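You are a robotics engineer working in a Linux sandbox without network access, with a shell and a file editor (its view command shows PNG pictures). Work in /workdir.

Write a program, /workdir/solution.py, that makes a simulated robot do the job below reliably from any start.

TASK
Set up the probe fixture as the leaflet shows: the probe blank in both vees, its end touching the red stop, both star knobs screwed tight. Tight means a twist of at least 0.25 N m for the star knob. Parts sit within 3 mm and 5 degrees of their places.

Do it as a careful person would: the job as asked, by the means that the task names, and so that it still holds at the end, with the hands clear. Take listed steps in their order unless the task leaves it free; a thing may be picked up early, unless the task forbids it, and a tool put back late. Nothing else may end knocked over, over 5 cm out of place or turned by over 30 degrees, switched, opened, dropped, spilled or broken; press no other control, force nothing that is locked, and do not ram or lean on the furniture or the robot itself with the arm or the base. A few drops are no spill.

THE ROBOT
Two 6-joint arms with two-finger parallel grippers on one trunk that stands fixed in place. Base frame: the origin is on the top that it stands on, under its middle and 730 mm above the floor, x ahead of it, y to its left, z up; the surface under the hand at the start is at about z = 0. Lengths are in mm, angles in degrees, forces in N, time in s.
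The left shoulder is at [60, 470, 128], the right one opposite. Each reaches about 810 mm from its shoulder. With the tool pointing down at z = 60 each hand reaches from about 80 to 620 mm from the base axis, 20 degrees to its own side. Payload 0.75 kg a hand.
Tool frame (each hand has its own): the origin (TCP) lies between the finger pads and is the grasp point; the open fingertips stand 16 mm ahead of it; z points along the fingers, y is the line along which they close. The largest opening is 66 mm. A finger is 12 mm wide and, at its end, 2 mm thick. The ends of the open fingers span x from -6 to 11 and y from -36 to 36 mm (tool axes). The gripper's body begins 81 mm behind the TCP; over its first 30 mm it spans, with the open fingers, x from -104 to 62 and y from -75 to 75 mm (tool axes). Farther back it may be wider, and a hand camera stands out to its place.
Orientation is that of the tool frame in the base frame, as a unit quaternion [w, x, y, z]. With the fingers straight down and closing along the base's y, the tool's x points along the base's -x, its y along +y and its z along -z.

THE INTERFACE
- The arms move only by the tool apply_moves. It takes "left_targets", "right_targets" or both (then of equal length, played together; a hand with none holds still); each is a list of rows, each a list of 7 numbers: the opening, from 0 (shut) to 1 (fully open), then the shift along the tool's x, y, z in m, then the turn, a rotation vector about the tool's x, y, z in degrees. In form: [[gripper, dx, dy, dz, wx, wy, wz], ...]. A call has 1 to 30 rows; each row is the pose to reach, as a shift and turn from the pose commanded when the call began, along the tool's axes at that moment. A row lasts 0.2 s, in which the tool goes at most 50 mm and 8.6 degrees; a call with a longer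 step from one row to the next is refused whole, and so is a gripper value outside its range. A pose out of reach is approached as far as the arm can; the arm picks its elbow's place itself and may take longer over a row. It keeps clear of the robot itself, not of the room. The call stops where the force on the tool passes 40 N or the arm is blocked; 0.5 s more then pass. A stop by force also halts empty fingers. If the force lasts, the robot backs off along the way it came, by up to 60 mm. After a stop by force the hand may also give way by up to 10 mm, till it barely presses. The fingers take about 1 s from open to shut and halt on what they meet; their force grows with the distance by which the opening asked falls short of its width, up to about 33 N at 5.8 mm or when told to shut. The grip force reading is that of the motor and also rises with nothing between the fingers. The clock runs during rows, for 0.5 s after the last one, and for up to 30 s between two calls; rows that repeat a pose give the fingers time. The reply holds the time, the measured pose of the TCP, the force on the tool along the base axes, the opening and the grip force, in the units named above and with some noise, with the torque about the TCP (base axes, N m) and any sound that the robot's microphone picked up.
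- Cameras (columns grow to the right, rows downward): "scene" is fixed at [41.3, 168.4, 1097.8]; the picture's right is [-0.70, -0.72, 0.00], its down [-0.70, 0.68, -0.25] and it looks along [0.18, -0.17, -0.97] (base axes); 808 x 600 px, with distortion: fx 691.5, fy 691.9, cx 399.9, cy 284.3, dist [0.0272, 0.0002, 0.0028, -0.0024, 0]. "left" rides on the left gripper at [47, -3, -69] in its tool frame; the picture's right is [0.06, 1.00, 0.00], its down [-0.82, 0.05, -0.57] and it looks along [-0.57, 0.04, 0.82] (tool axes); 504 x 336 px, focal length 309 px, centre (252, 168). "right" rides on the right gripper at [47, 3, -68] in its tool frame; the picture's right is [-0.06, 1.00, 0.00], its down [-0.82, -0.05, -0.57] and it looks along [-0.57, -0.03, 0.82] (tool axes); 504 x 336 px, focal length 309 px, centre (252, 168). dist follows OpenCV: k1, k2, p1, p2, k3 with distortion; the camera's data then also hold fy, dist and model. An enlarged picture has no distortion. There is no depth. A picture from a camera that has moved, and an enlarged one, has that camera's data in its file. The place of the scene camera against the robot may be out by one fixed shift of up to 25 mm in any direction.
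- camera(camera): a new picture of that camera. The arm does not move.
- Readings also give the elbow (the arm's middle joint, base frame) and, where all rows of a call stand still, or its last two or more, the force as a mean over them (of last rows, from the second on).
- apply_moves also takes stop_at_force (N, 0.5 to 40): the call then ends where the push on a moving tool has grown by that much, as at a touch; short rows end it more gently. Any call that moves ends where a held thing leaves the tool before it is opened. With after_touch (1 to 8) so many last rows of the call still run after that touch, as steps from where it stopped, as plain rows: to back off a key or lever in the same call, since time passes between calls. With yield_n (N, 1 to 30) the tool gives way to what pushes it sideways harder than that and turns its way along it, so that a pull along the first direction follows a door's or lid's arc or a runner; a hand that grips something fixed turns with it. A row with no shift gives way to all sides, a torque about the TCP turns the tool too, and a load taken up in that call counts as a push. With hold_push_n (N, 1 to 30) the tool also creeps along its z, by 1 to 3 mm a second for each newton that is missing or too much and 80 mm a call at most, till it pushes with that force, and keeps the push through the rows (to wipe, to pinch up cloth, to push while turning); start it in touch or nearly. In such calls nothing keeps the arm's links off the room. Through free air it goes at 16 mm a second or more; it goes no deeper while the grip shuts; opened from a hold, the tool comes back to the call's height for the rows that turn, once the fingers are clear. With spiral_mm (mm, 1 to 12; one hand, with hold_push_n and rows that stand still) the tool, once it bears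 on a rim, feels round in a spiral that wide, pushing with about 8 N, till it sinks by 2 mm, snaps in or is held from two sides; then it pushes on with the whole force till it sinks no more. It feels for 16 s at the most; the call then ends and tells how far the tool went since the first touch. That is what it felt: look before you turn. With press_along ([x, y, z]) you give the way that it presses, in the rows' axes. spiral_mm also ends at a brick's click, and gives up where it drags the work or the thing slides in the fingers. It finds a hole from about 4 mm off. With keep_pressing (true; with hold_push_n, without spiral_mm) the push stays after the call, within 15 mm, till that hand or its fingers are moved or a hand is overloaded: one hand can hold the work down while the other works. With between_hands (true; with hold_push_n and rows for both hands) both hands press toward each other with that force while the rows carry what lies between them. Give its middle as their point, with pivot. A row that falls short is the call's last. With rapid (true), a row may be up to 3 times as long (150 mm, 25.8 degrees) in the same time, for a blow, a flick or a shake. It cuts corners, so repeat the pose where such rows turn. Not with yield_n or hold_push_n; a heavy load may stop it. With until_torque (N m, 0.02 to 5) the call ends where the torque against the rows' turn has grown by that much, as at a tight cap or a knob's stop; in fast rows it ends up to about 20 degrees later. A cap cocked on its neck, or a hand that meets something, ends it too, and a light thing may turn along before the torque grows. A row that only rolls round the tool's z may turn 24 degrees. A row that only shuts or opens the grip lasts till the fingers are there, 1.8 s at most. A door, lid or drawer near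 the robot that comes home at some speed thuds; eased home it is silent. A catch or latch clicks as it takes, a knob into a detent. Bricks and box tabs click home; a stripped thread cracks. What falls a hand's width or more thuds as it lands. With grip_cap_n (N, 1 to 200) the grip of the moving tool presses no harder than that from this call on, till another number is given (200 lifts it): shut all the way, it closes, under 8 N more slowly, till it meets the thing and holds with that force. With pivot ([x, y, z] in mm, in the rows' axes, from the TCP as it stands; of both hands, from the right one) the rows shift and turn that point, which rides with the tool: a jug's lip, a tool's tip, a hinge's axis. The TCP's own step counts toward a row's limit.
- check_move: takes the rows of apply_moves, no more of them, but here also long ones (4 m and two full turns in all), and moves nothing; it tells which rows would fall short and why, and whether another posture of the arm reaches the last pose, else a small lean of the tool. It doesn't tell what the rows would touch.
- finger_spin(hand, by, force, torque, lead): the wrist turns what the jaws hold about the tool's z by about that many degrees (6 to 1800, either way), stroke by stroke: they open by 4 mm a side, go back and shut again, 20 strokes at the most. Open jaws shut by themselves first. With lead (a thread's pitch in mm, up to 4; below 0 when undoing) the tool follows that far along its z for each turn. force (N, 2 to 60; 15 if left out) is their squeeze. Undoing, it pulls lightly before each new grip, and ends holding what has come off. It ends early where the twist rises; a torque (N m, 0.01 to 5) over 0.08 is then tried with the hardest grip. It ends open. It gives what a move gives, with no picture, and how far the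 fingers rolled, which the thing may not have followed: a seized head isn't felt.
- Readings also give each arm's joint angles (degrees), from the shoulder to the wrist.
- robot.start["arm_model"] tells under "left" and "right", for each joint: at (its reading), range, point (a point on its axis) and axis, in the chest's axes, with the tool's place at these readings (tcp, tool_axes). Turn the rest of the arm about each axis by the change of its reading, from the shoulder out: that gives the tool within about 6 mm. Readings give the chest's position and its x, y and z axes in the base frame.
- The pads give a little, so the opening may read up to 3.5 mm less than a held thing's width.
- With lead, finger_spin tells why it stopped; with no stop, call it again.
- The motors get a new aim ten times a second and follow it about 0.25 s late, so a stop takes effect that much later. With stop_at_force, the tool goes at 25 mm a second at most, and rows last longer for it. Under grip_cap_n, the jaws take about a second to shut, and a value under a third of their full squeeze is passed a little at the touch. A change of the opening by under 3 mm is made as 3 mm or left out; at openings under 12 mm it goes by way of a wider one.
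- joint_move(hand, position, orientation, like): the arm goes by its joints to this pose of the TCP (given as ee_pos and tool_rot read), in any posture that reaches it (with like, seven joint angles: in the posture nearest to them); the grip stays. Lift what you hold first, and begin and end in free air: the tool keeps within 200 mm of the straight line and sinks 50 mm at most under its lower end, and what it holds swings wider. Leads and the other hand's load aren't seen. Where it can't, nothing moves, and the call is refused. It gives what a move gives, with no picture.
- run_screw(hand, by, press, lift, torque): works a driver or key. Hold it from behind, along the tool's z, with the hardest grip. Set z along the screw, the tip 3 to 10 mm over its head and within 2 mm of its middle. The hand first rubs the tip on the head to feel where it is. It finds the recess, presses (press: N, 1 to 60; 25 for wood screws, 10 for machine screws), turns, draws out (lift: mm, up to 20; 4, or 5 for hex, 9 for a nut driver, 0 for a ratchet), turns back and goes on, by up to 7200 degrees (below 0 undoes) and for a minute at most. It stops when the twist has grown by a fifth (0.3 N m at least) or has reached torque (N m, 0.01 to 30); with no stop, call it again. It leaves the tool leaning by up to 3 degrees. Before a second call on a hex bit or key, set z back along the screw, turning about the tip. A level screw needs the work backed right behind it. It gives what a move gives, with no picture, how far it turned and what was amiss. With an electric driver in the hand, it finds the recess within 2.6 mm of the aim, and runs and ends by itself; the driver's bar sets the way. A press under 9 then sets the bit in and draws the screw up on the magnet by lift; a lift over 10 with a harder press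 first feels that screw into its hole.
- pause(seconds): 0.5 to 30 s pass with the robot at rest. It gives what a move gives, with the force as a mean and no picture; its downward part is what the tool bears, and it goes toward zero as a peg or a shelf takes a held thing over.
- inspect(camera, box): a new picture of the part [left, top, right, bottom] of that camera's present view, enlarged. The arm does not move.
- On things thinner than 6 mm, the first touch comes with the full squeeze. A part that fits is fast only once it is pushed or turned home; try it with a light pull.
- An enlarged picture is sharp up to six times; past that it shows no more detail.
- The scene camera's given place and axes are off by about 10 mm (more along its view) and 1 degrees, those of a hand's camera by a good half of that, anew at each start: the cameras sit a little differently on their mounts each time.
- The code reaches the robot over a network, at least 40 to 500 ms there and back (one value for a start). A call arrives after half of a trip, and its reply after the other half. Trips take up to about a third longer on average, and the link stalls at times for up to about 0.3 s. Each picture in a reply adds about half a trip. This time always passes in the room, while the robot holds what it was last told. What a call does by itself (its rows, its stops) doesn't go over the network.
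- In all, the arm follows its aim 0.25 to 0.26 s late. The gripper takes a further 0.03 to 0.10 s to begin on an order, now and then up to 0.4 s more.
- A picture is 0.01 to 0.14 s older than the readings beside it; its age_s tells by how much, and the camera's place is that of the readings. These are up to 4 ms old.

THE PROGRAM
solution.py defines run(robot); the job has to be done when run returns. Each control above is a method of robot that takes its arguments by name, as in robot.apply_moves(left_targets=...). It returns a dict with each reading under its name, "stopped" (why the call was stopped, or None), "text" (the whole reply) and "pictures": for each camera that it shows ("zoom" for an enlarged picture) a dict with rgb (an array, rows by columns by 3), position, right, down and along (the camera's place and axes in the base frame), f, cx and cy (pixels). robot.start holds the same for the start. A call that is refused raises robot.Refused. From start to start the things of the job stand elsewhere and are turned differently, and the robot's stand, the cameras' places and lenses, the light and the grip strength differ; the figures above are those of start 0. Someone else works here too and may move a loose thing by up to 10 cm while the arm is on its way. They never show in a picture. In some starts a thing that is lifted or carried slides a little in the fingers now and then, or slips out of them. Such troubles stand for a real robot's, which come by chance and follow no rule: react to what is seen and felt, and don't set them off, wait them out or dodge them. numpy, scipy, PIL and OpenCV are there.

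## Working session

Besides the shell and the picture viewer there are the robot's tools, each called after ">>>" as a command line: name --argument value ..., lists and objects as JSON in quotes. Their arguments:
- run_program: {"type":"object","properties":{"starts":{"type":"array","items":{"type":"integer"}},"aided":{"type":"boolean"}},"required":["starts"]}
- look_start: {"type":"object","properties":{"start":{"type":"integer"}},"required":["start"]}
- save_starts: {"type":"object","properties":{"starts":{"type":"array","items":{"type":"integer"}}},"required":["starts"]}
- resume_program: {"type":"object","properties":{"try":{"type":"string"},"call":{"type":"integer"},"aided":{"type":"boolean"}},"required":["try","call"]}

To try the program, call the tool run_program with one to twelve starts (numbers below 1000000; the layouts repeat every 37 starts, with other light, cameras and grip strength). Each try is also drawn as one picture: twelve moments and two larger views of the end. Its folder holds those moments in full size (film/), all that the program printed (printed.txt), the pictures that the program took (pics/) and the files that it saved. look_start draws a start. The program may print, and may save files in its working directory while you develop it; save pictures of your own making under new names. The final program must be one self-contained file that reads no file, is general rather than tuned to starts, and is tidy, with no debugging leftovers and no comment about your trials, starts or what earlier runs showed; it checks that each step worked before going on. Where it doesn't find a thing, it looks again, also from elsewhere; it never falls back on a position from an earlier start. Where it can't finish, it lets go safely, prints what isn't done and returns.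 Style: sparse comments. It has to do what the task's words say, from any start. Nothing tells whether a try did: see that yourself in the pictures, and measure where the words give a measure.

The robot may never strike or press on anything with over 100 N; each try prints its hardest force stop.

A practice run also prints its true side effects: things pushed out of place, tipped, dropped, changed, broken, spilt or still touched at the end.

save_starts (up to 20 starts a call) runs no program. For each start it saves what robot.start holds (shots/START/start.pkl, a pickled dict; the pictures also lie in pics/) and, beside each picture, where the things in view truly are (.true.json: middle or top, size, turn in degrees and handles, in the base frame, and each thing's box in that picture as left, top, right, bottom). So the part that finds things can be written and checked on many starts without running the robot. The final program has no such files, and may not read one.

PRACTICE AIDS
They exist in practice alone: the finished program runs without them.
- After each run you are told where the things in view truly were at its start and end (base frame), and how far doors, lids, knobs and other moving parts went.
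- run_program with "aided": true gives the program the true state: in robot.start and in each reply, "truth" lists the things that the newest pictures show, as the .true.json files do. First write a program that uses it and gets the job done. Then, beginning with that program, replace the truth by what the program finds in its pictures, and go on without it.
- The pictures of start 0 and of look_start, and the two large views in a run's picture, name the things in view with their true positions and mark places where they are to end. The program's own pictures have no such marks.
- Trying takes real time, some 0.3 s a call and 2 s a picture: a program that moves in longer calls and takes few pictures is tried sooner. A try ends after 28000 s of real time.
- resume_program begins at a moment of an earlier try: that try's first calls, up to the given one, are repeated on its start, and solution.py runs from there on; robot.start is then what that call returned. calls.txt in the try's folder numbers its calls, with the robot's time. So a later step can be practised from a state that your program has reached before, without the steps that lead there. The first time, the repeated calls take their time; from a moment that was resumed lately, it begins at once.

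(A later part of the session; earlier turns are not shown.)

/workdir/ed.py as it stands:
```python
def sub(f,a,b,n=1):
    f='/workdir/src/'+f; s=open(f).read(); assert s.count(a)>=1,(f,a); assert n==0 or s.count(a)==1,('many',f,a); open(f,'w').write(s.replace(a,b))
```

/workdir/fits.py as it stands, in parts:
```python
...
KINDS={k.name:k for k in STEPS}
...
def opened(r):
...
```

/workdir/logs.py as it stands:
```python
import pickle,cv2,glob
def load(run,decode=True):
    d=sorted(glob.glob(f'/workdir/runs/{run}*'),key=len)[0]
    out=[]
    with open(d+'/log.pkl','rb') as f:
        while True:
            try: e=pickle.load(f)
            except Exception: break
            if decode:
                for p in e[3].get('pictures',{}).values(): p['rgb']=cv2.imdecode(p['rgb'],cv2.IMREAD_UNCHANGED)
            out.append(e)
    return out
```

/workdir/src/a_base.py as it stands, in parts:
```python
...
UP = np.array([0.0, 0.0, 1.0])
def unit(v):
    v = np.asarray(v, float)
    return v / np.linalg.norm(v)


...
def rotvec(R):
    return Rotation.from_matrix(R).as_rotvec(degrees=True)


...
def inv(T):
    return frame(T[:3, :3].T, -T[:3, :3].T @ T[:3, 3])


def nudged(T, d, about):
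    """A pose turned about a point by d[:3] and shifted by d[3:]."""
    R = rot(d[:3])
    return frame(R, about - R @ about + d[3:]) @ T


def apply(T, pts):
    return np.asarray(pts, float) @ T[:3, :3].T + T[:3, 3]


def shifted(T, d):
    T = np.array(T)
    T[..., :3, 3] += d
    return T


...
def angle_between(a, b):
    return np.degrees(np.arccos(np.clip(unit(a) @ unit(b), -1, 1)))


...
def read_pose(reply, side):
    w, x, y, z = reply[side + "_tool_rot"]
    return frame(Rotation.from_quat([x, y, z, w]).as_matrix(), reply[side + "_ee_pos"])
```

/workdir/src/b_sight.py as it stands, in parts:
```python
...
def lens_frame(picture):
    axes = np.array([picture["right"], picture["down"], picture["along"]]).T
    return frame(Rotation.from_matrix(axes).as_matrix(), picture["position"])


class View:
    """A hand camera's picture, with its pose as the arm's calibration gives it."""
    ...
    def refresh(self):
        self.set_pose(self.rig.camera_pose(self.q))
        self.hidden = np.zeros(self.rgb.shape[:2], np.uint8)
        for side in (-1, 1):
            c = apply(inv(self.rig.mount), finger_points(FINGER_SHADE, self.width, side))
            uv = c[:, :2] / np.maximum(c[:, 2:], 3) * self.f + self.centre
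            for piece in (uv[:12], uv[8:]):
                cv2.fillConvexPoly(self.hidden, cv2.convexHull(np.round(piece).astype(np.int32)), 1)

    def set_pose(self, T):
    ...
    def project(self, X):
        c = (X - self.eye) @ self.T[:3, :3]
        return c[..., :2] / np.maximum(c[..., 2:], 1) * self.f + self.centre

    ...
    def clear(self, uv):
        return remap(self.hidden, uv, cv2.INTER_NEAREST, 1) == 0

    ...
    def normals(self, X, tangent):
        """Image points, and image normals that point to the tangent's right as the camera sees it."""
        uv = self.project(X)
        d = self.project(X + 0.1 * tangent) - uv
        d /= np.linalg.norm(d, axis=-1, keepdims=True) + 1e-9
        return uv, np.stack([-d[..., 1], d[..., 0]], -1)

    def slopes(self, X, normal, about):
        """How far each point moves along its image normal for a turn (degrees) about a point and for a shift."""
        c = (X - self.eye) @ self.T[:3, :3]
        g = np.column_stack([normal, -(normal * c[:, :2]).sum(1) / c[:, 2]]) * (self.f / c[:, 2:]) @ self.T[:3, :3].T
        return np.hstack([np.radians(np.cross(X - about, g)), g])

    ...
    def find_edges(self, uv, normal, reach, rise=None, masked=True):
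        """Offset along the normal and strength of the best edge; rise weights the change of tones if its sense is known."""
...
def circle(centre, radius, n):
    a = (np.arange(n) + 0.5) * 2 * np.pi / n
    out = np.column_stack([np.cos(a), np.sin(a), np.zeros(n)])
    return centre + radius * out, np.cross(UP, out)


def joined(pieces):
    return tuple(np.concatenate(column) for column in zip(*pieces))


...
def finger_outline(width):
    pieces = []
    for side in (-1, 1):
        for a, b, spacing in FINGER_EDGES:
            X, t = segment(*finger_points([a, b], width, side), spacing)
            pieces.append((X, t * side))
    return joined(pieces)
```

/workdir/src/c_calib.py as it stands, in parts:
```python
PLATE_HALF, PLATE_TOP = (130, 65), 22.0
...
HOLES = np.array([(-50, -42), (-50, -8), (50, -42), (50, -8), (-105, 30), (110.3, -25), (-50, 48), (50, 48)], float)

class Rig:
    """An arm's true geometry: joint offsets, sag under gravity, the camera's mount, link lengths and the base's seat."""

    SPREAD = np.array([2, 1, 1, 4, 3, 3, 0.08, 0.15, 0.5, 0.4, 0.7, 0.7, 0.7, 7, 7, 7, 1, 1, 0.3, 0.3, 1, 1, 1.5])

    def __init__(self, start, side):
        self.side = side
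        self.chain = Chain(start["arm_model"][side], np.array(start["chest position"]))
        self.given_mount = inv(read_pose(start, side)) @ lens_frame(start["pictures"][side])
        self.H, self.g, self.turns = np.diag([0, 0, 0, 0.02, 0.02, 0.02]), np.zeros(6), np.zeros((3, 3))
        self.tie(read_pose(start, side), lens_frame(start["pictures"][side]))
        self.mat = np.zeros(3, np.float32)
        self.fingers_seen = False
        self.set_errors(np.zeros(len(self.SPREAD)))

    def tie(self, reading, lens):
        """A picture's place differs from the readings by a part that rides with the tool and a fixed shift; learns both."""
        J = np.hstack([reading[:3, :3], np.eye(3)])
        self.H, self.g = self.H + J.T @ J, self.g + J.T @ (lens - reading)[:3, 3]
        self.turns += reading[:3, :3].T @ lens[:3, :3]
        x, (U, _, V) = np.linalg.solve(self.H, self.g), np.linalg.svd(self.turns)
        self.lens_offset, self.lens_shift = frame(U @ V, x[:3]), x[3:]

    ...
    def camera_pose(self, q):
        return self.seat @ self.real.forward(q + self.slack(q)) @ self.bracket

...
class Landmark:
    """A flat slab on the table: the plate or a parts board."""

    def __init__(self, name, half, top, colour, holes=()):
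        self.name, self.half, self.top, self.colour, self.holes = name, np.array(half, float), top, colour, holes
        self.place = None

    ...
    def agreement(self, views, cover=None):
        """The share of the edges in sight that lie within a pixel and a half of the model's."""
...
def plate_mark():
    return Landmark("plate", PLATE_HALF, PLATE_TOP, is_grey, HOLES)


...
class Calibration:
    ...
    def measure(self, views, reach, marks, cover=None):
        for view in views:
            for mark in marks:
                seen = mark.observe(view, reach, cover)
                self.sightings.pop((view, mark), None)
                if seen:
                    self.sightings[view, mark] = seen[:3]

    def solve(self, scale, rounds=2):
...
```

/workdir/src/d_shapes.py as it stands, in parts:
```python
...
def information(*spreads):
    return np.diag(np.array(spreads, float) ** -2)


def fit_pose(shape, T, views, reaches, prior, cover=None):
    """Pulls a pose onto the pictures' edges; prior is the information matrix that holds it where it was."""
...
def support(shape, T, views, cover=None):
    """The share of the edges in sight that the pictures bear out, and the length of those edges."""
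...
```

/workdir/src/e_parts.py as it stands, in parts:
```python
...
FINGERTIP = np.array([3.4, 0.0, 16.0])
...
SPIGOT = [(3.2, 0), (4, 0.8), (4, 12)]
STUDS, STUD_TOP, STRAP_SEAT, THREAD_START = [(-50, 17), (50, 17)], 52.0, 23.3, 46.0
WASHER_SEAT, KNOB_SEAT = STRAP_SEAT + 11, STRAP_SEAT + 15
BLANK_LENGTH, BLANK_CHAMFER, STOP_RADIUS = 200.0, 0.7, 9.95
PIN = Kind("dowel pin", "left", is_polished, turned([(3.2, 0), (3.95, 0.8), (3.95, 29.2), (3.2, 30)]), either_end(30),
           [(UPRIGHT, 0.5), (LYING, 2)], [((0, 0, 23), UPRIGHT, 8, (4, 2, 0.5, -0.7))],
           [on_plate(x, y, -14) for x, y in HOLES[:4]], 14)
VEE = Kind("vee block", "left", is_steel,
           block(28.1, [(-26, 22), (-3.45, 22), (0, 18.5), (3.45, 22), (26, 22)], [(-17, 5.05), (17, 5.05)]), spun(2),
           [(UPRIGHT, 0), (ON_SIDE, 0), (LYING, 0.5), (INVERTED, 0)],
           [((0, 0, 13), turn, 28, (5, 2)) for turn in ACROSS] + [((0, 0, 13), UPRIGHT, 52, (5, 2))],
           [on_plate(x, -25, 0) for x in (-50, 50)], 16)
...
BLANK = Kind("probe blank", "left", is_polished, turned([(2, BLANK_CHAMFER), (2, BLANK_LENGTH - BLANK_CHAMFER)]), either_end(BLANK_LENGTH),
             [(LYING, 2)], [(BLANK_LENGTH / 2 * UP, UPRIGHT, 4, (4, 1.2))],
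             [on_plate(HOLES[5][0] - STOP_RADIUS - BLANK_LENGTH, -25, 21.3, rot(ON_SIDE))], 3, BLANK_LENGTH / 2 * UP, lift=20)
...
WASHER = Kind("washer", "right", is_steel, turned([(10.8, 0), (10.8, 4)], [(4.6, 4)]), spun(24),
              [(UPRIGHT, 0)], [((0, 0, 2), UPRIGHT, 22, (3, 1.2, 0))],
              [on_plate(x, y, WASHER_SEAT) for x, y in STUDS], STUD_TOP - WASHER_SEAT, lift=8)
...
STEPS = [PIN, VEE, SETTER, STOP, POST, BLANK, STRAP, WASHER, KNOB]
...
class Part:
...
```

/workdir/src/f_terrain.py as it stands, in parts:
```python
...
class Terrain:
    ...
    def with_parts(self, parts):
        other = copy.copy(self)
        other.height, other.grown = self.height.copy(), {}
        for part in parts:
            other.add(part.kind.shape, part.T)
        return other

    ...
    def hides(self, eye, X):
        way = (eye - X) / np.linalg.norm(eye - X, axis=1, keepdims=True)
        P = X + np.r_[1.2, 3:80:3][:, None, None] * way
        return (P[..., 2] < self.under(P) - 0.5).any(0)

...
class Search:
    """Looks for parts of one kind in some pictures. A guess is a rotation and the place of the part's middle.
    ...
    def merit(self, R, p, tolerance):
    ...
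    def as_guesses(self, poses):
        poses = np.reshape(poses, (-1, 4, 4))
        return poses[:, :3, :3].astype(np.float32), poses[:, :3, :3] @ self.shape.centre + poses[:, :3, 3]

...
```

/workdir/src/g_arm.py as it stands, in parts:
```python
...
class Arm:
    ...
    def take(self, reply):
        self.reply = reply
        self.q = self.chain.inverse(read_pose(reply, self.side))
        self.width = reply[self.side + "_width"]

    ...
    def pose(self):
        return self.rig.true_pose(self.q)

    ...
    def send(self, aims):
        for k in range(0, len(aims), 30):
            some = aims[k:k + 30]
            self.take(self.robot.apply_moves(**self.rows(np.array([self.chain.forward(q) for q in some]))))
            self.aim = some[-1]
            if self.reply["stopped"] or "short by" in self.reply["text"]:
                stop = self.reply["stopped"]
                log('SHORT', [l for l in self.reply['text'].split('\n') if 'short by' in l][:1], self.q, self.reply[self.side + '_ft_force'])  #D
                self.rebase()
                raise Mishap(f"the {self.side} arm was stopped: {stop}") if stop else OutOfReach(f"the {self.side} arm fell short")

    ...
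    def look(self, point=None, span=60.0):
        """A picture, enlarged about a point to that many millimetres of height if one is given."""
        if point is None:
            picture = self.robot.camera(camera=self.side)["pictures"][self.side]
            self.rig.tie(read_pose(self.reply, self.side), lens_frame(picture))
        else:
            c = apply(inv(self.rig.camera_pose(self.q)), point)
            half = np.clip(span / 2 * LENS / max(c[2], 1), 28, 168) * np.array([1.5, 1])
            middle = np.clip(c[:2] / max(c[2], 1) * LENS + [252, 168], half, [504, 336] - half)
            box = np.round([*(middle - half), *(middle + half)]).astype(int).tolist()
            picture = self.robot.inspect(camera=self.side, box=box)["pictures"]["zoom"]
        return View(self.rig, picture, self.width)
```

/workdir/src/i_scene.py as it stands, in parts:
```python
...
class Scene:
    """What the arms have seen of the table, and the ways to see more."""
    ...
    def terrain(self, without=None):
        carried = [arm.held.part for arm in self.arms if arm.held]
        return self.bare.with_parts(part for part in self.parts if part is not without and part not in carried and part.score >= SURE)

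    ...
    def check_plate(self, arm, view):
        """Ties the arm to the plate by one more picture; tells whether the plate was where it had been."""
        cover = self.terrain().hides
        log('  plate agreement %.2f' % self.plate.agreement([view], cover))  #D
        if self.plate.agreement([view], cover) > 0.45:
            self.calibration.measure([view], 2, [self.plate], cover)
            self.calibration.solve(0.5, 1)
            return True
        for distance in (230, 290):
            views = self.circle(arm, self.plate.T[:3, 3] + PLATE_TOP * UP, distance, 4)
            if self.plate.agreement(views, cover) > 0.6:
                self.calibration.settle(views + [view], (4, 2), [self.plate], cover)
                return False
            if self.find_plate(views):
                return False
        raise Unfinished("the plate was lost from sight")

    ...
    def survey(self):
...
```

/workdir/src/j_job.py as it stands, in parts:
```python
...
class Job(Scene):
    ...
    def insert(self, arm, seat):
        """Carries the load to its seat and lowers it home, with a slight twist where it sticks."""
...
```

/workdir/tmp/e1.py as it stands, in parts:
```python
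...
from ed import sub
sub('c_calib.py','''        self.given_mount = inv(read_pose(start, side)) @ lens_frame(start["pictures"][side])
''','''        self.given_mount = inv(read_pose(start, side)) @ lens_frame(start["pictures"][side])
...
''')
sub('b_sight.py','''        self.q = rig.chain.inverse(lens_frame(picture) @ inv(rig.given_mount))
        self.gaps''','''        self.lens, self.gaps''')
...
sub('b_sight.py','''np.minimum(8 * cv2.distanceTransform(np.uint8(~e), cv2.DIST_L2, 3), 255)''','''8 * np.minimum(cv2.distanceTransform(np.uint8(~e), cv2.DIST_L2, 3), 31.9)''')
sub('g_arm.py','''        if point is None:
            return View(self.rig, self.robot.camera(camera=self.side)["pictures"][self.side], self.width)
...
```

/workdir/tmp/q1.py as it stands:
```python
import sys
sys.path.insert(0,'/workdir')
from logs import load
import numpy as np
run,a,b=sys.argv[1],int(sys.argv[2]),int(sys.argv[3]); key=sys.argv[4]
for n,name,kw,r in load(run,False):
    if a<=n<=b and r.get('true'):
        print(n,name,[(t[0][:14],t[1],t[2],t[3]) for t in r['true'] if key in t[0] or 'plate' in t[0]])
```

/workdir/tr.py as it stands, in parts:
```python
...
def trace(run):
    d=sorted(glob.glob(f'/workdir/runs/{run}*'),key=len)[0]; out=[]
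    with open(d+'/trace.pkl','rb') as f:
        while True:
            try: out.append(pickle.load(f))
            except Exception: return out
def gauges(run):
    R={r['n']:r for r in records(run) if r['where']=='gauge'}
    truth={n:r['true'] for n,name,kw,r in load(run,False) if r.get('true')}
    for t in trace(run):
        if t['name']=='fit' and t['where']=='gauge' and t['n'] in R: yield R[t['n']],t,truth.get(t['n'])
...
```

```bash
cd /workdir; export OMP_NUM_THREADS=1; cat > tmp/e2.py <<'E'
import sys; sys.path.insert(0,'/workdir')
from ed import sub
sub('g_arm.py','''            self.rig.tie(read_pose(self.reply, self.side), lens_frame(picture))
        else:''','''        else:''')
sub('g_arm.py','''        return View(self.rig, picture, self.width)
''','''        self.rig.tie(read_pose(self.reply, self.side), lens_frame(picture))
        return View(self.rig, picture, self.width)
''')
sub('c_calib.py','''

class Rig:''','''STUDS, STUD_TOP = np.array([(-50, 17), (50, 17)], float), 52.0


class Rig:''')
sub('e_parts.py','''STUDS, STUD_TOP, STRAP_SEAT, THREAD_START = [(-50, 17), (50, 17)], 52.0, 23.3, 46.0
''','''STRAP_SEAT, THREAD_START = 23.3, 46.0
''')
sub('c_calib.py','''    def __init__(self, name, half, top, colour, holes=()):
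        self.name, self.half, self.top, self.colour, self.holes = name, np.array(half, float), top, colour, holes
''','''    def __init__(self, name, half, top, colour, holes=(), studs=()):
        self.name, self.half, self.top, self.colour, self.holes, self.studs = name, np.array(half, float), top, colour, holes, studs
''')
sub('c_calib.py','''        return joined(pieces)

    def observe''','''        for stud in self.studs if fine else ():
            X, t = circle([*stud, self.top + STUD_TOP - 1], 4, 20)
            far = (X[:, :2] - stud) @ unit(eye[:2] - stud) < 0.7
            pieces.append((X[far], t[far], np.ones(far.sum(), bool)))
        return joined(pieces)

    def observe''')
sub('c_calib.py','''is_grey, HOLES)''','''is_grey, HOLES, STUDS)''')
sub('b_sight.py','''            for piece in (uv[:12], uv[8:]):
                cv2.fillConvexPoly(self.hidden, cv2.convexHull(np.round(piece).astype(np.int32)), 1)
''','''            self.hide(uv[:12])
            self.hide(uv[8:])

    def hide(self, uv):
        cv2.fillConvexPoly(self.hidden, cv2.convexHull(np.round(uv).astype(np.int32)), 1)
''')
sub('i_scene.py','''        cover = self.terrain().hides
        log('  plate agr''','''        cover = self.terrain().hides
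        if arm.held:
            view.hide(view.project(apply(arm.pose @ arm.held.T, arm.held.kind.shape.corners)))
        log('  plate agr''')
E
python tmp/e2.py; python build.py; cat > ev_cal.py <<'E'
"""replays the survey with the present code, then judges the hover pictures"""
from tr import *
import os
run=sys.argv[1]; L0=load(run,False); L=[e for e in L0 if not e[1].startswith('note')]
os.makedirs('/workdir/tmp/ev',exist_ok=True); os.chdir('/workdir/tmp/ev')
def dec(r):
    r=dict(r); r['pictures']={c:dict(p,rgb=cv2.imdecode(p['rgb'],-1)) for c,p in r['pictures'].items()}; return r
class Fake:
    class Refused(Exception): pass
    def __init__(s): s.start=dec(L[0][3]); s.i=0
    def __getattr__(s,name):
        def call(**kw):
            s.i+=1; assert L[s.i][1]==name,(s.i,name,L[s.i][1]); return dec(L[s.i][3])
        return call
log=lambda *a:None
Scene.spot=lambda *a:None
if 'nostud' in sys.argv: plate_mark=lambda:Landmark("plate", PLATE_HALF, PLATE_TOP, is_grey, HOLES)
job=Job(Fake()); job.survey()
print(run,job.plate.place,[a.rig.lens_shift for a in job.arms])
byn={e[0]:e for e in L}
def offsets(v,cover):
    out=[]; P=job.plate.T; eye=apply(inv(P),v.eye)
    for X,t in [circle([*h,PLATE_TOP-.6],4.15,24) for h in HOLES]+[circle([*h,PLATE_TOP+STUD_TOP-1],4,24) for h in STUDS]:
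        c=X.mean(0)
        if c[2]>50: k=(X[:,:2]-c[:2])@unit(eye[:2]-c[:2])<.7; X,t=X[k],t[k]
        W=apply(P,X); uv,n=v.normals(W,t@P[:3,:3].T); k=v.clear(uv)&~cover(v.eye,W)&((W-v.eye)@v.T[:3,2]>20)
        if k.mean()<.8: continue
        o,s=v.find_edges(uv[k],n[k],5,np.tile([1.,0,0],(k.sum(),1))); g=s>.15
        if g.mean()<.7: continue
        J=v.slopes(W[k][g],n[k][g],W[0])[:,3:5]; d=np.linalg.lstsq(J,o[g],rcond=None)[0]
        if np.std(J@d-o[g])<.8: out.append((c[2]>50,*(d@P[:2,:2])))
    return out
B,A=[],[]
for r,t,truth in gauges(run):
    e=byn.get(t['n']-1)
    if e and e[1]=='camera' and t['stack'][2]=='engage':
        arm=job.arms[t['side']=='right']; arm.take(byn[t['n']-2][3] if byn[t['n']-2][1]=='apply_moves' else byn[t['n']-3][3])
        p=dec(e[3])['pictures'][arm.side]; arm.rig.tie(read_pose(arm.reply,arm.side),lens_frame(p))
        v=View(arm.rig,p,arm.width); kind=KINDS[r['kind']]
        T=job.bare.with_parts(Part(k,job.plate.T@s) for k in STEPS[:STEPS.index(kind)] for s in k.seats)
        v.hide(v.project(apply(arm.pose@r['T'],kind.shape.corners)))
        b=offsets(v,T.hides); ag=job.plate.agreement([v],T.hides)
        job.calibration.measure([v],2,[job.plate],T.hides); job.calibration.solve(.5,1)
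        a=offsets(v,T.hides); B+=b; A+=a
        if 'v' in sys.argv: print(t['n'],arm.side,kind.name,'agree %.2f'%ag,'gap',v.eye-arm.rig.camera_pose(arm.q)[:3,3],np.array(b).round(1).tolist(),np.array(a).round(1).tolist())
for nm,D in(('before',np.array(B)),('after',np.array(A))):
    print(nm,*[('stud' if k else 'hole',len(D[D[:,0]==k]),D[D[:,0]==k,1:].mean(0),D[D[:,0]==k,1:].std(0)) for k in(0,1)])
E
python ev_cal.py 015_start1 v; python ev_cal.py 015_start1 nostud
```

```text
2097 lines
board [363.89 371.6    0.8 ] 0.8736141906873615
board [ 370.17 -249.86    0.65] 0.9088114754098361
plate [401.34  82.36 612.76] 0.9456366237482118
fingers 0.1902799696236295 [-0.4  -0.16  0.12]
fingers 0.15779607139920165 [-0.49  0.18 -0.21]
015_start1 [401.28  82.41 612.77] [array([ 1.1 , -0.37, -0.39]), array([-0.4 ,  0.15,  1.26])]
115 left dowel pin agree 0.65 gap [-0.03 -0.22  0.05] [[0.0, 0.2, -0.3], [0.0, 0.2, -0.1]] [[0.0, 0.2, -0.3], [0.0, 0.1, -0.0]]
144 left dowel pin agree 0.80 gap [ 0.07  0.36 -0.21] [[0.0, -0.1, -0.4], [1.0, -0.1, -0.3]] [[0.0, -0.1, -0.3], [1.0, -0.0, -0.2]]
190 left dowel pin agree 0.81 gap [-0.23 -0.16 -0.03] [[0.0, 0.1, -0.2]] [[0.0, 0.1, -0.2]]
219 left dowel pin agree 0.80 gap [-0.    0.28 -0.29] [[1.0, -0.1, -0.4]] [[1.0, -0.1, -0.3]]
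297 left dowel pin agree 0.81 gap [-0.16 -0.06 -0.28] [[1.0, 0.2, -0.1]] [[1.0, 0.1, -0.1]]
397 left vee block agree 0.75 gap [-0.03  0.21 -0.46] [[0.0, -0.1, 0.1], [0.0, -0.1, 0.2]] [[0.0, -0.0, -0.1], [0.0, -0.2, -0.1]]
429 left vee block agree 0.82 gap [-0.1  -0.01 -0.3 ] [[0.0, -0.5, 0.2], [1.0, -0.5, 0.4]] [[0.0, -0.5, 0.1], [1.0, -0.4, 0.3]]
484 left height setter agree 0.82 gap [ 0.15  0.16 -0.14] [[0.0, 0.2, 0.1]] [[0.0, 0.2, 0.1]]
516 right end stop agree 0.81 gap [-0.3  -0.12 -0.35] [[0.0, 0.1, -0.1]] [[0.0, 0.0, -0.1]]
570 left heel post agree 0.78 gap [-0.18  0.03 -0.31] [[0.0, 0.5, -0.2], [0.0, 0.1, -0.4]] [[0.0, 0.5, -0.2], [0.0, 0.1, -0.3]]
621 right heel post agree 0.53 gap [ 0.17 -0.1  -0.05] [] []
661 left probe blank agree 0.79 gap [-0.35  0.06 -0.05] [] []
724 left strap clamp agree 0.75 gap [0.41 0.18 0.05] [] []
759 left strap clamp agree 0.75 gap [-0.01  0.15  0.19] [] []
836 left washer agree 0.77 gap [-0.12  0.23  0.21] [] []
869 right washer agree 0.81 gap [-0.32 -0.04 -0.1 ] [] []
1092 right star knob agree 0.45 gap [0.08 0.24 0.12] [] []
before ('hole', 11, array([ 0.04, -0.09]), array([0.24, 0.2 ])) ('stud', 4, array([-0.12, -0.1 ]), array([0.23, 0.3 ]))
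after ('hole', 11, array([ 0.04, -0.12]), array([0.22, 0.14])) ('stud', 4, array([-0.11, -0.06]), array([0.21, 0.25]))
board [363.89 371.6    0.8 ] 0.8736141906873615
board [ 370.17 -249.86    0.65] 0.9088114754098361
plate [401.34  82.36 612.76] 0.9456366237482118
fingers 0.1902799696236295 [-0.4  -0.16  0.12]
fingers 0.15779607139920165 [-0.49  0.18 -0.21]
015_start1 [401.28  82.41 612.77] [array([ 1.1 , -0.37, -0.39]), array([-0.4 ,  0.15,  1.26])]
before ('hole', 11, array([ 0.04, -0.09]), array([0.24, 0.2 ])) ('stud', 4, array([-0.12, -0.1 ]), array([0.23, 0.3 ]))
after ('hole', 11, array([ 0.04, -0.12]), array([0.22, 0.14])) ('stud', 4, array([-0.11, -0.06]), array([0.21, 0.25]))
```

```bash
cd /workdir; export OMP_NUM_THREADS=1; tail -qn1 tmp/rp*.log | cut -c1-80; cat > ev_gauge0.py <<'E'
from tr import *
import collections
rows=[]
for run in sys.argv[1:]:
    for r,t,truth in gauges(run):
        kind=KINDS[r['kind']]; W=t['pose']@r['T']; c=apply(W,kind.shape.centre)
        pl=[x for x in truth if 'plate' in x[0]]
        tt=[x for x in truth if kind.name.split()[-1] in x[0]]
        if not tt: continue
        x=min(tt,key=lambda x:np.linalg.norm(np.array(x[1])-c))
        if np.linalg.norm(np.array(x[1])-c)>15: continue
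        a=angle_between(W[:3,2],UP); b=x[2]
        if kind in(PIN,BLANK): a,b=min(a,180-a),min(b,180-b)
        _,(v,),_=opened(r)
        rows.append((run[9:],t['n'],kind.name,t['stack'][2],round(a,1),b,round(support(kind.shape,r['T'],[v])[0],2),round(angle_between(t['pose'][:3,2],-UP))))
d=np.array([abs(r[4]-r[5]) for r in rows]); print(len(rows),np.percentile(d,[50,75,90,95]))
for r,e in zip(rows,d):
    if e>2.4: print(*r)
E
python ev_gauge0.py 015_start{0,1,14,22,36,34,10,32}
```

```text
t 0 cpu 176 MB 297 ['530 the heel post would not go in', '614 the probe blank is
t 0 cpu 204 MB 325 ['267 the dowel pin would not go in', '802 the washer is no l
t 0 cpu 209 MB 305 ['493 the end stop would not go in']
t 0 cpu 226 MB 317 ['162 the dowel pin is no longer where it was']
<string>:236: RuntimeWarning: overflow encountered in multiply
t 0 cpu 347 MB 400 ['1203 no way was found to bring the washer to its place']Traceback (most recent call last):
  File "/workdir/ev_gauge0.py", line 5, in <module>
    for r,t,truth in gauges(run):
                     ~~~~~~^^^^^
  File "/workdir/tr.py", line 12, in gauges
    for t in trace(run):
             ~~~~~^^^^^
  File "/workdir/tr.py", line 5, in trace
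    with open(d+'/trace.pkl','rb') as f:
         ~~~~^^^^^^^^^^^^^^^^^^^^^
FileNotFoundError: [Errno 2] No such file or directory: '/workdir/runs/015_start32/trace.pkl'
```

```bash
cd /workdir; export OMP_NUM_THREADS=1; awk -F'|' '$1>=811 && $1<=875' runs/015_start36/log.txt | cut -c1-150; python tmp/q1.py 015_start36 811 875 washer | cut -c1-250; python tr.py 015_start36 826 833 841 852 2>&1 | tail -1
```

```text
811|1341 examine washer [ 279.3  -365.78   17.22] moved [-0.49 -0.49 -1.5 ] tilt 1 score 0.75 T5
811|1341 plan washer right cost 3.5 tilts 29 30  [401.18  95.93  56.3 ]
814|1345   near 40 [-0.05  0.05 -0.  ] share 0.86
817|1349   near 14 [-0.02  0.07  0.03] share 0.82
819|1352   at grasp [0.34 0.66 0.34] opening 36
820|1353   shut w 20.4 off 0.0 [ 0.01 -0.    0.11]
822|1355   gauge 0 [0.8  0.84 0.5 ] [0.11 0.02 0.34] [-0.   -0.08 -0.  ] w 20.4
826|1364   plate agreement 0.89
827|1364   gauge 0 [0.76 0.81 0.23] [-0.31  0.06  0.13] [ 0.05 -0.04  0.03] w 20.4
829|1368   over [-0.64 -0.48 -4.24]
830|1369   in 0 [-0.12 -0.15  3.13] [2.6, 3.0, -0.2]
831|1371   in 0 [0.28 0.29 2.9 ] [2.0, 1.9, 6.9]
833|1372   gauge 0 [0.77 0.86 0.62 0.19] [-0.05 -0.03  0.08] [ 0.04 -0.08  0.02] w 20.4
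835|1376   over [-0.59  0.65  0.43]
836|1377   in 1 [0.72 1.47 3.32] [1.5, 0.5, 8.7]
837|1379   in 1 [-0.1  -0.62  2.11] [5.1, 7.8, 1.6]
839|1380   gauge 0 [0.78 0.81 0.43 0.2 ] [-0.   -0.04 -0.04] [-0.   -0.04 -0.  ] w 20.4
841|1384   over [ 0.15  0.23 -1.97]
842|1385   in 2 [1.01 0.6  3.41] [5.4, 7.8, 1.9]
843|1387   in 2 [1.38 1.69 3.45] [3.8, 5.0, 5.9]
846|1391   over [-0.06  0.   -0.61]
847|1393   in 3 [0.69 1.62 2.98] [3.6, 5.0, 10.7]
848|1394   in 3 [0.63 1.   3.06] [-5.2, -6.2, 1.1]
850|1396   gauge 0 [0.77 0.86 0.39 0.33] [-0.01  0.02 -0.04] [-0.   -0.08 -0.  ] w 20.4
852|1399   over [-0.35 -0.61 -1.83]
853|1400   in 4 [-0.72  1.05  3.99] [1.5, 2.4, 0.6]
854|1402   in 4 [0.13 3.08 1.73] [2.9, 6.4, 11.1]
855|1404   down 0 10 [0.08 3.16 5.19] [2.2, 5.0, 9.6]
857|1406   down 2.5 10 [-1.04  2.29  5.25] [-4.0, -6.2, 1.9]
859|1409   down -2.5 10 [-0.6   1.08  5.47] [5.8, 7.0, 2.2]
861|1412   down 5 10 [-1.24  2.6   5.24] [-5.1, -6.9, 1.2]
863|1414   down -5 10 [0.07 1.98 5.3 ] [4.0, 7.5, 2.2]
869|1424   seated washer [-0.5  -0.01 12.58] tilt 0.2 [0.23 0.19 0.25 0.19 0.15 0.13]
871|1427   seated washer [-0.23  0.08 18.21] tilt 0.4 [0.21 0.17 0.18 0.17 0.17 0.14]
811 inspect [('tooling plate', [356.0, 85.0, 37.0], 0, -5.0), ('thick washer', [287.0, -365.0, 19.0], 0, -90.0), ('thick washer', [307.0, 106.0, 58.0], 0, -81.0)]
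814 inspect [('tooling plate', [356.0, 85.0, 37.0], 0, -5.0), ('thick washer', [287.0, -365.0, 19.0], 0, -90.0), ('thick washer', [307.0, 106.0, 58.0], 0, -81.0)]
817 inspect [('tooling plate', [356.0, 85.0, 37.0], 0, -5.0), ('thick washer', [287.0, -365.0, 19.0], 0, -90.0), ('thick washer', [307.0, 106.0, 58.0], 0, -81.0)]
822 inspect [('tooling plate', [356.0, 85.0, 37.0], 0, -5.0), ('thick washer', [285.0, -365.0, 69.0], 2, -95.0), ('thick washer', [307.0, 106.0, 58.0], 0, -81.0)]
826 camera [('tooling plate', [356.0, 85.0, 37.0], 0, -5.0), ('thick washer', [408.0, 97.0, 101.0], 0, 70.0), ('thick washer', [307.0, 106.0, 58.0], 0, -81.0)]
827 inspect [('tooling plate', [356.0, 85.0, 37.0], 0, -5.0), ('thick washer', [408.0, 97.0, 101.0], 0, 70.0), ('thick washer', [307.0, 106.0, 58.0], 0, -81.0)]
833 inspect [('tooling plate', [356.0, 85.0, 37.0], 0, -5.0), ('thick washer', [407.0, 99.0, 93.0], 0, 70.0), ('thick washer', [307.0, 106.0, 58.0], 0, -81.0)]
839 inspect [('tooling plate', [356.0, 85.0, 37.0], 0, -4.0), ('thick washer', [407.0, 99.0, 94.0], 1, 70.0), ('thick washer', [307.0, 106.0, 58.0], 0, -81.0)]
850 inspect [('tooling plate', [356.0, 85.0, 37.0], 0, -4.0), ('thick washer', [406.0, 100.0, 96.0], 3, 70.0), ('thick washer', [307.0, 106.0, 58.0], 0, -81.0)]
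867 inspect [('tooling plate', [356.0, 85.0, 37.0], 0, -4.0), ('thick washer', [415.0, 117.0, 58.0], 180, -84.0), ('thick washer', [307.0, 106.0, 58.0], 0, -81.0)]
869 inspect [('tooling plate', [356.0, 85.0, 37.0], 0, -4.0), ('thick washer', [415.0, 117.0, 58.0], 180, -84.0), ('thick washer', [307.0, 106.0, 58.0], 0, -81.0)]
871 inspect [('tooling plate', [356.0, 85.0, 37.0], 0, -4.0), ('thick washer', [415.0, 117.0, 58.0], 180, -84.0), ('thick washer', [307.0, 106.0, 58.0], 0, -81.0)]
874 inspect [('tooling plate', [356.0, 85.0, 37.0], 0, -4.0), ('thick washer', [415.0, 117.0, 58.0], 180, -84.0), ('thick washer', [307.0, 106.0, 58.0], 0, -81.0)]
KeyError: 826
```

```bash
cd /workdir; export OMP_NUM_THREADS=1; python ev_gauge0.py 015_start{0,1,14,22,36,34}; tail -qn1 tmp/rp*.log | cut -c1-80
```

```text
283 [ 0.4   0.8   1.88 24.89]
0 593 probe blank install 90.0 1 0.65 0
0 597 probe blank engage 89.7 0 0.49 0
0 636 probe blank install 89.5 2 0.69 2
0 640 probe blank engage 89.5 3 0.7 1
1 303 dowel pin engage 0.5 4 0.55 0
1 309 dowel pin engage 0.2 4 0.57 0
1 322 dowel pin engage 0.5 9 0.43 0
1 367 vee block install 165.8 14 0.84 27
1 657 probe blank install 89.6 3 0.72 5
1 661 probe blank engage 89.9 7 0.68 0
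1 836 washer engage 5.0 1 0.79 1
1 1102 star knob engage 0.3 3 0.81 18
14 152 dowel pin engage 0.9 4 0.59 20
14 664 probe blank install 89.3 3 0.69 15
14 668 probe blank engage 89.5 1 0.7 14
22 143 dowel pin install 81.9 57 0.61 15
22 146 dowel pin set_down 89.8 65 0.66 23
22 223 dowel pin engage 0.6 4 0.78 49
22 234 dowel pin engage 0.7 7 0.78 51
22 674 probe blank install 88.8 4 0.71 15
22 679 probe blank engage 88.7 5 0.65 14
36 344 vee block install 145.2 35 0.77 25
36 347 vee block set_down 84.8 95 0.85 30
36 397 vee block install 94.8 90 0.91 40
36 400 vee block set_down 0.8 5 0.61 54
36 627 probe blank install 89.9 4 0.76 3
36 631 probe blank engage 89.7 7 0.78 0
t 0 cpu 176 MB 297 ['530 the heel post would not go in', '614 the probe blank is
t 0 cpu 204 MB 325 ['267 the dowel pin would not go in', '802 the washer is no l
t 0 cpu 209 MB 305 ['493 the end stop would not go in']
t 0 cpu 226 MB 317 ['162 the dowel pin is no longer where it was']
<string>:236: RuntimeWarning: overflow encountered in multiply
t 0 cpu 347 MB 400 ['1203 no way was found to bring the washer to its place']
```

```bash
cd /workdir; export OMP_NUM_THREADS=1; cat > mk_gauge.py <<'E'
from tr import *
rows=[]
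for run in sys.argv[1:]:
    for r,t,truth in gauges(run):
        kind=KINDS[r['kind']]; W=t['pose']@r['T']; c=apply(W,kind.shape.centre)
        tt=[x for x in truth if kind.name.split()[-1] in x[0]]
        if not tt: continue
        x=min(tt,key=lambda x:np.linalg.norm(np.array(x[1])-c))
        if np.linalg.norm(np.array(x[1])-c)>20: continue
        r=dict(r,pics={t['n']:r['pics'][t['n']]})
        rows.append((r,t,x))
pickle.dump(rows,open('/workdir/tmp/gauges.pkl','wb')); print(len(rows))
E
python mk_gauge.py 015_start{0,1,14,22,36,34,10}; cat > ev_gauge.py <<'E'
from tr import *
import time
rows=pickle.load(open('/workdir/tmp/gauges.pkl','rb'))
def tilt_err(kind,pose,T,x):
    a=angle_between((pose@T)[:3,2],UP); b=x[2]
    if kind is BLANK: a=abs(90-a)
    if kind in(PIN,VEE,WASHER): a,b=min(a,180-a),min(b,180-b)
    return a-b
out=[]
for r,t,x in rows:
    kind,(v,),_=opened(r); shape=kind.shape; T0=r['prior']
    if kind.name not in sys.argv[1:]: continue
    t0=time.process_time()
    about=np.array([3.4,0,12.])
    P=[fit_pose(shape,T0,[v],(2,1.2,.8,.5),information(0.7, 1.5, 0.7, 1.2, 0.4, 1.2))]
    for a in range(-30,31,4):
        P.append(fit_pose(shape,nudged(T0,np.r_[0,a,0,0,0,0],about),[v],(1.5,1,.6),information(0.7, 3, 0.7, 2, 0.4, 2)))
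    S=np.array([support(shape,T,[v]) for T in P]); k=S[1:,0].argmax()+1
    ang=rotvec(P[k][:3,:3]@P[0][:3,:3].T)[1]
    e0,e1=tilt_err(kind,t['pose'],P[0],x),tilt_err(kind,t['pose'],P[k],x)
    out.append((S[k,0]-S[0,0],e0,e1,ang))
    if abs(e0)>2 or abs(e1)>2: print(r['run'][9:],t['n'],kind.name,t['stack'][2],'lean %.0f'%angle_between(t['pose'][:3,2],-UP),'s0 %.2f s1 %.2f'%(S[0,0],S[k,0]),'ang %.1f e0 %.1f e1 %.1f'%(ang,e0,e1),'%.2fs'%(time.process_time()-t0))
o=np.array(out); print(len(o))
for h in(0,.02,.04,.06,.1,1):
    e=np.abs(np.where(o[:,0]>h,o[:,2],o[:,1])); print(h,'mean %.2f'%e.mean(),'>2:',(e>2).sum(),'>3.5:',(e>3.5).sum())
E
python ev_gauge.py "dowel pin"
```

```text
291
1 144 dowel pin engage lean 10 s0 0.68 s1 0.68 ang 4.7 e0 0.1 e1 4.6 0.24s
1 303 dowel pin engage lean 0 s0 0.55 s1 0.71 ang -3.3 e0 -3.5 e1 -0.8 0.25s
1 309 dowel pin engage lean 0 s0 0.57 s1 0.72 ang -3.6 e0 -3.8 e1 -0.2 0.26s
1 322 dowel pin engage lean 0 s0 0.43 s1 0.54 ang -6.7 e0 -8.5 e1 -2.8 0.26s
14 146 dowel pin engage lean 20 s0 0.38 s1 0.44 ang -16.1 e0 0.4 e1 15.8 0.22s
14 152 dowel pin engage lean 20 s0 0.59 s1 0.65 ang 1.9 e0 -3.1 e1 -2.4 0.23s
14 224 dowel pin install lean 29 s0 0.77 s1 0.73 ang 5.3 e0 -0.8 e1 -4.4 0.25s
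22 143 dowel pin install lean 15 s0 0.31 s1 0.55 ang -23.3 e0 32.7 e1 9.5 0.21s
22 146 dowel pin set_down lean 23 s0 0.66 s1 0.68 ang -2.3 e0 24.8 e1 22.5 0.24s
22 223 dowel pin engage lean 49 s0 0.78 s1 0.80 ang 1.6 e0 -3.4 e1 -1.8 0.26s
22 234 dowel pin engage lean 51 s0 0.78 s1 0.81 ang 1.6 e0 -6.3 e1 -4.7 0.23s
88
0 mean 1.08 >2: 6 >3.5: 4
0.02 mean 1.04 >2: 6 >3.5: 4
0.04 mean 1.08 >2: 7 >3.5: 4
0.06 mean 1.09 >2: 7 >3.5: 4
0.1 mean 0.92 >2: 6 >3.5: 3
1 mean 1.32 >2: 8 >3.5: 6
```

```bash
cd /workdir; export OMP_NUM_THREADS=1; python tr.py 015_start14 146 152 015_start22 143 146 223 234; awk -F'|' '$1>=130 && $1<=150' runs/015_start22/log.txt | cut -c1-150;  python tmp/q1.py 015_start22 130 156 dowel | cut -c1-250
```

```text
132|247 examine dowel pin [168.65 404.2    2.54] moved [-1.02 -0.08 -1.19] tilt 90 score 0.65 T4
132|247 plan dowel pin left cost 15.2 tilts 15 15 relay [260.39 110.39   3.95]
135|258   near 40 [ 0.01 -0.1   0.06] share 0.62
138|262   near 14 [-0.1   0.02 -0.04] share 0.66
140|265   at grasp [-0.62 -0.37  0.02] opening 22
141|266   shut w 6.7 off 0.5 [-0.19  0.    0.39]
143|268   gauge 1 [0.31 0.61 0.43 0.39] [-2.49  0.06  4.66] [ 0.07 -7.98 -0.19] w 6.7
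146|273   gauge 0 [0.66 0.53 0.68 0.52] [-0.22 -0.05  0.37] [ 0.    0.08 -0.  ] w 6.7
149|278   set down 1.2530147344870293 [-0.4, -1.1, 3.8]
150|279   set down [-0.04 -0.6   1.17] [0.6, -1.3, 3.9]
132 inspect [('tooling plate', [415.0, -22.0, 37.0], 0, 109.0), ('dowel pin', [168.0, 402.0, 4.0], 90, 70.0), ('dowel pin', [317.0, 368.0, 24.0], 0, 46.0), ('dowel pin', [295.0, 290.0, 24.0], 0, -90.0), ('dowel pin', [471.0, -56.0, 23.0], 0, 33.0), (
135 inspect [('tooling plate', [415.0, -22.0, 37.0], 0, 109.0), ('dowel pin', [168.0, 402.0, 4.0], 90, 70.0), ('dowel pin', [317.0, 368.0, 24.0], 0, 46.0), ('dowel pin', [295.0, 290.0, 24.0], 0, -90.0), ('dowel pin', [471.0, -56.0, 23.0], 0, 33.0), (
138 inspect [('tooling plate', [415.0, -22.0, 37.0], 0, 109.0), ('dowel pin', [168.0, 402.0, 4.0], 90, 70.0), ('dowel pin', [317.0, 368.0, 24.0], 0, 46.0), ('dowel pin', [295.0, 290.0, 24.0], 0, -90.0), ('dowel pin', [471.0, -56.0, 23.0], 0, 33.0), (
143 inspect [('tooling plate', [415.0, -22.0, 37.0], 0, 109.0), ('dowel pin', [168.0, 402.0, 47.0], 57, 90.0), ('dowel pin', [317.0, 368.0, 24.0], 0, 46.0), ('dowel pin', [295.0, 290.0, 24.0], 0, -90.0), ('dowel pin', [471.0, -56.0, 23.0], 0, 33.0), 
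146 inspect [('tooling plate', [415.0, -22.0, 37.0], 0, 109.0), ('dowel pin', [272.0, 119.0, 29.0], 65, -29.0), ('dowel pin', [317.0, 368.0, 24.0], 0, 46.0), ('dowel pin', [295.0, 290.0, 24.0], 0, -90.0), ('dowel pin', [471.0, -56.0, 23.0], 0, 33.0),
154 inspect [('tooling plate', [415.0, -22.0, 37.0], 0, 109.0), ('dowel pin', [272.0, 119.0, 4.0], 90, -45.0), ('dowel pin', [317.0, 368.0, 24.0], 0, 46.0), ('dowel pin', [295.0, 290.0, 24.0], 0, -90.0), ('dowel pin', [471.0, -56.0, 23.0], 0, 33.0), 
156 inspect [('tooling plate', [415.0, -22.0, 37.0], 0, 109.0), ('dowel pin', [272.0, 119.0, 4.0], 90, -45.0), ('dowel pin', [317.0, 368.0, 24.0], 0, 46.0), ('dowel pin', [295.0, 290.0, 24.0], 0, -90.0), ('dowel pin', [471.0, -56.0, 23.0], 0, 33.0), 
```

View /workdir/tmp/m.png

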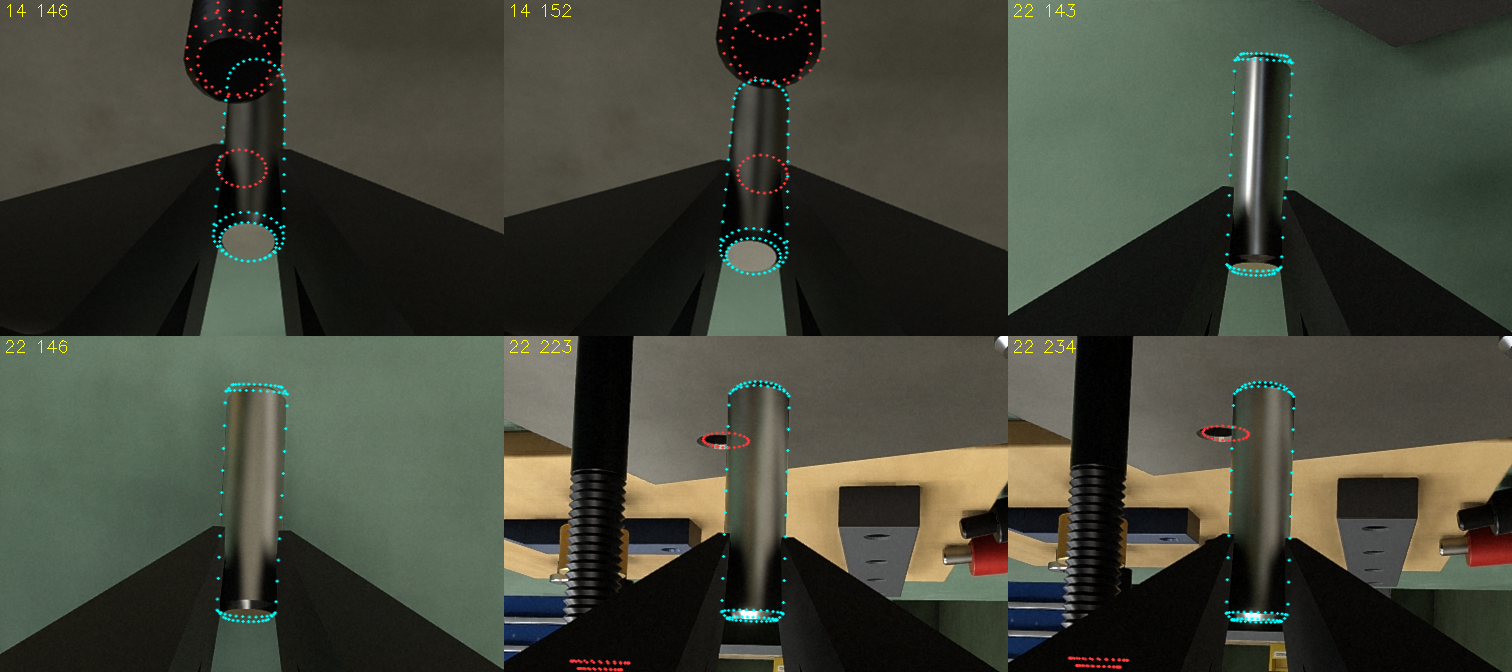

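```bash
cd /workdir; export OMP_NUM_THREADS=1; cat > ev_gauge.py <<'E'
from tr import *
import time
rows=pickle.load(open('/workdir/tmp/gauges.pkl','rb'))
def tilt_err(kind,pose,T,x):
    a=angle_between((pose@T)[:3,2],UP); b=x[2]
    if kind is BLANK: a=abs(90-a)
    if kind in(PIN,VEE,WASHER): a,b=min(a,180-a),min(b,180-b)
    return a-b
out=[]
for r,t,x in rows:
    kind,(v,),terr=opened(r); shape=kind.shape; T0=r['prior']; pose=t['pose']
    if kind is BLANK: continue
    t0=time.process_time()
    cover=lambda eye,X: terr.hides(apply(pose,eye),apply(pose,X))
    search=Search(kind,[v]); slides=np.array([(x,0,z) for x in range(-6,7) for z in range(-8,9,2)])
    P=[fit_pose(shape,T0,[v],(2,1.2,.8,.5),information(0.7, 1.5, 0.7, 1.2, 0.4, 1.2),cover)]
    for a in range(-28,29,4):
        tr=np.array([shifted(nudged(T0,np.r_[0,a,0,0,0,0],FINGERTIP-4*UP),d) for d in slides])
        m=search.merit(*search.as_guesses(tr),1.2)-.01*np.linalg.norm(slides,axis=1)
        P.append(fit_pose(shape,tr[m.argmax()],[v],(1.5,1,.6),information(0.7, 3, 0.7, 2, 0.4, 2),cover))
    S=np.array([support(shape,T,[v],cover)[0] for T in P])
    ang=np.array([rotvec(T[:3,:3]@T0[:3,:3].T)[1] for T in P]); mv=np.array([np.linalg.norm(apply(T@inv(T0),FINGERTIP-4*UP)-FINGERTIP+4*UP) for T in P])
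    e=np.array([tilt_err(kind,pose,T,x) for T in P])
    out.append((r['run'][9:],t['n'],kind.name,S,ang,mv,e,tilt_err(kind,pose,r['T'],x)))
print(time.process_time()/len(out))
pickle.dump(out,open('/workdir/tmp/gauge_out.pkl','wb'))
E
python ev_gauge.py; cat > tmp/q7.py <<'E'
import pickle,numpy as np
np.set_printoptions(precision=2,suppress=True)
O=pickle.load(open('/workdir/tmp/gauge_out.pkl','rb'))
e=np.abs([o[7] for o in O]); print('old','mean %.2f'%e.mean(),(e>2).sum(),(e>3.5).sum())
for h in(0,.02,.04,.07,.1):
  for pa,pm in((0,0),(.004,.01),(.008,.02),(.008,.04)):
    K=[(S-h*(np.arange(len(S))>0)-pa*abs(a)-pm*m).argmax() for _,_,_,S,a,m,e,_ in O]
    e=np.abs([o[6][k] for o,k in zip(O,K)]); print(h,pa,pm,'mean %.2f'%e.mean(),(e>2).sum(),(e>3.5).sum(),'switched',np.count_nonzero(K))
for o in O:
    _,_,_,S,a,m,e,old=o; k=(S-.04*(np.arange(len(S))>0)-.004*abs(a)-.01*m).argmax()
    if abs(e[k])>2 or k: print(*o[:3],'S',S[[0,k]],'ang',a[[0,k]],'mv',m[[0,k]],'e',e[[0,k]],'old %.1f'%old)
E
python tmp/q7.py
```

```text
0.5826585400394265
old mean 0.79 13 9
0 0 0 mean 1.24 33 27 switched 185
0 0.004 0.01 mean 0.93 25 18 switched 158
0 0.008 0.02 mean 0.82 16 9 switched 132
0 0.008 0.04 mean 0.73 16 10 switched 127
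0.02 0 0 mean 1.12 28 23 switched 53
0.02 0.004 0.01 mean 0.86 20 15 switched 37
0.02 0.008 0.02 mean 0.74 10 5 switched 27
0.02 0.008 0.04 mean 0.66 11 6 switched 27
0.04 0 0 mean 1.01 21 18 switched 31
0.04 0.004 0.01 mean 0.77 11 8 switched 18
0.04 0.008 0.02 mean 0.73 8 4 switched 14
0.04 0.008 0.04 mean 0.64 8 4 switched 14
0.07 0 0 mean 0.72 11 8 switched 18
0.07 0.004 0.01 mean 0.69 9 5 switched 12
0.07 0.008 0.02 mean 0.74 9 4 switched 11
0.07 0.008 0.04 mean 0.74 9 4 switched 10
0.1 0 0 mean 0.62 8 4 switched 14
0.1 0.004 0.01 mean 0.70 10 5 switched 11
0.1 0.008 0.02 mean 0.74 9 4 switched 10
0.1 0.008 0.04 mean 0.74 9 4 switched 9
1 303 dowel pin S [0.55 0.7 ] ang [-0.01 -3.55] mv [0.04 0.43] e [-3.51 -0.55] old -3.5
1 309 dowel pin S [0.57 0.73] ang [ 0.21 -3.63] mv [0.17 0.45] e [-3.8  -0.02] old -3.8
1 322 dowel pin S [0.43 0.66] ang [-0.03 -9.52] mv [0.46 1.13] e [-8.46 -0.03] old -8.5
1 1102 star knob S [0.81 0.81] ang [0.73 0.73] mv [0.36 0.36] e [-2.74 -2.74] old -2.7
14 146 dowel pin S [0.46 0.72] ang [-0.11 -2.17] mv [0.51 1.56] e [0.26 2.03] old 1.0
14 152 dowel pin S [0.63 0.75] ang [0.86 4.4 ] mv [0.63 1.75] e [-3.16 -0.61] old -3.1
14 249 dowel pin S [0.48 0.64] ang [-0.37  0.14] mv [1.03 1.65] e [-0.33 -0.18] old -0.2
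14 441 end stop S [0.83 0.88] ang [0.28 0.33] mv [1.02 1.  ] e [-0.56 -0.6 ] old -0.6
14 524 end stop S [0.69 0.88] ang [-0.02  0.01] mv [1.28 1.8 ] e [0.11 0.07] old 0.1
14 528 end stop S [0.66 0.81] ang [-0.24  2.02] mv [1.06 1.81] e [-1.89  0.22] old 0.2
22 143 dowel pin S [0.31 0.72] ang [ -0.09 -24.25] mv [0.67 4.49] e [32.72  8.62] old 24.9
22 146 dowel pin S [0.66 0.66] ang [0.08 0.08] mv [0.43 0.43] e [24.85 24.85] old 24.8
22 223 dowel pin S [0.78 0.78] ang [1.06 1.06] mv [0.53 0.53] e [-3.42 -3.42] old -3.4
22 234 dowel pin S [0.78 0.78] ang [1.17 1.17] mv [0.79 0.79] e [-6.26 -6.26] old -6.3
36 239 dowel pin S [0.68 0.73] ang [1.62 3.07] mv [0.2  0.14] e [-1.5  -0.05] old -1.5
36 347 vee block S [0.52 0.86] ang [ 1.98 -5.37] mv [2.18 2.48] e [ 2.81 -0.16] old -0.2
36 397 vee block S [0.91 0.91] ang [4.53 4.53] mv [1.27 1.27] e [-4.8 -4.8] old -4.8
36 400 vee block S [0.61 0.9 ] ang [-1.12 17.13] mv [0.97 4.86] e [-4.23 12.49] old -4.2
36 468 height setter S [0.62 0.68] ang [0.14 0.76] mv [0.38 1.5 ] e [0.16 0.79] old 0.2
36 559 heel post S [0.7  0.81] ang [ 1.21 -0.5 ] mv [0.83 1.82] e [ 0.61 -0.36] old -0.4
36 827 washer S [0.76 0.86] ang [-0.04 10.7 ] mv [0.33 0.88] e [ 0.53 10.74] old 0.5
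36 833 washer S [0.77 0.86] ang [-0.08 -7.54] mv [0.09 0.87] e [0.37 7.17] old 0.4
36 850 washer S [0.77 0.86] ang [-0.08 10.56] mv [0.04 0.67] e [-2.34  8.  ] old -2.3
```

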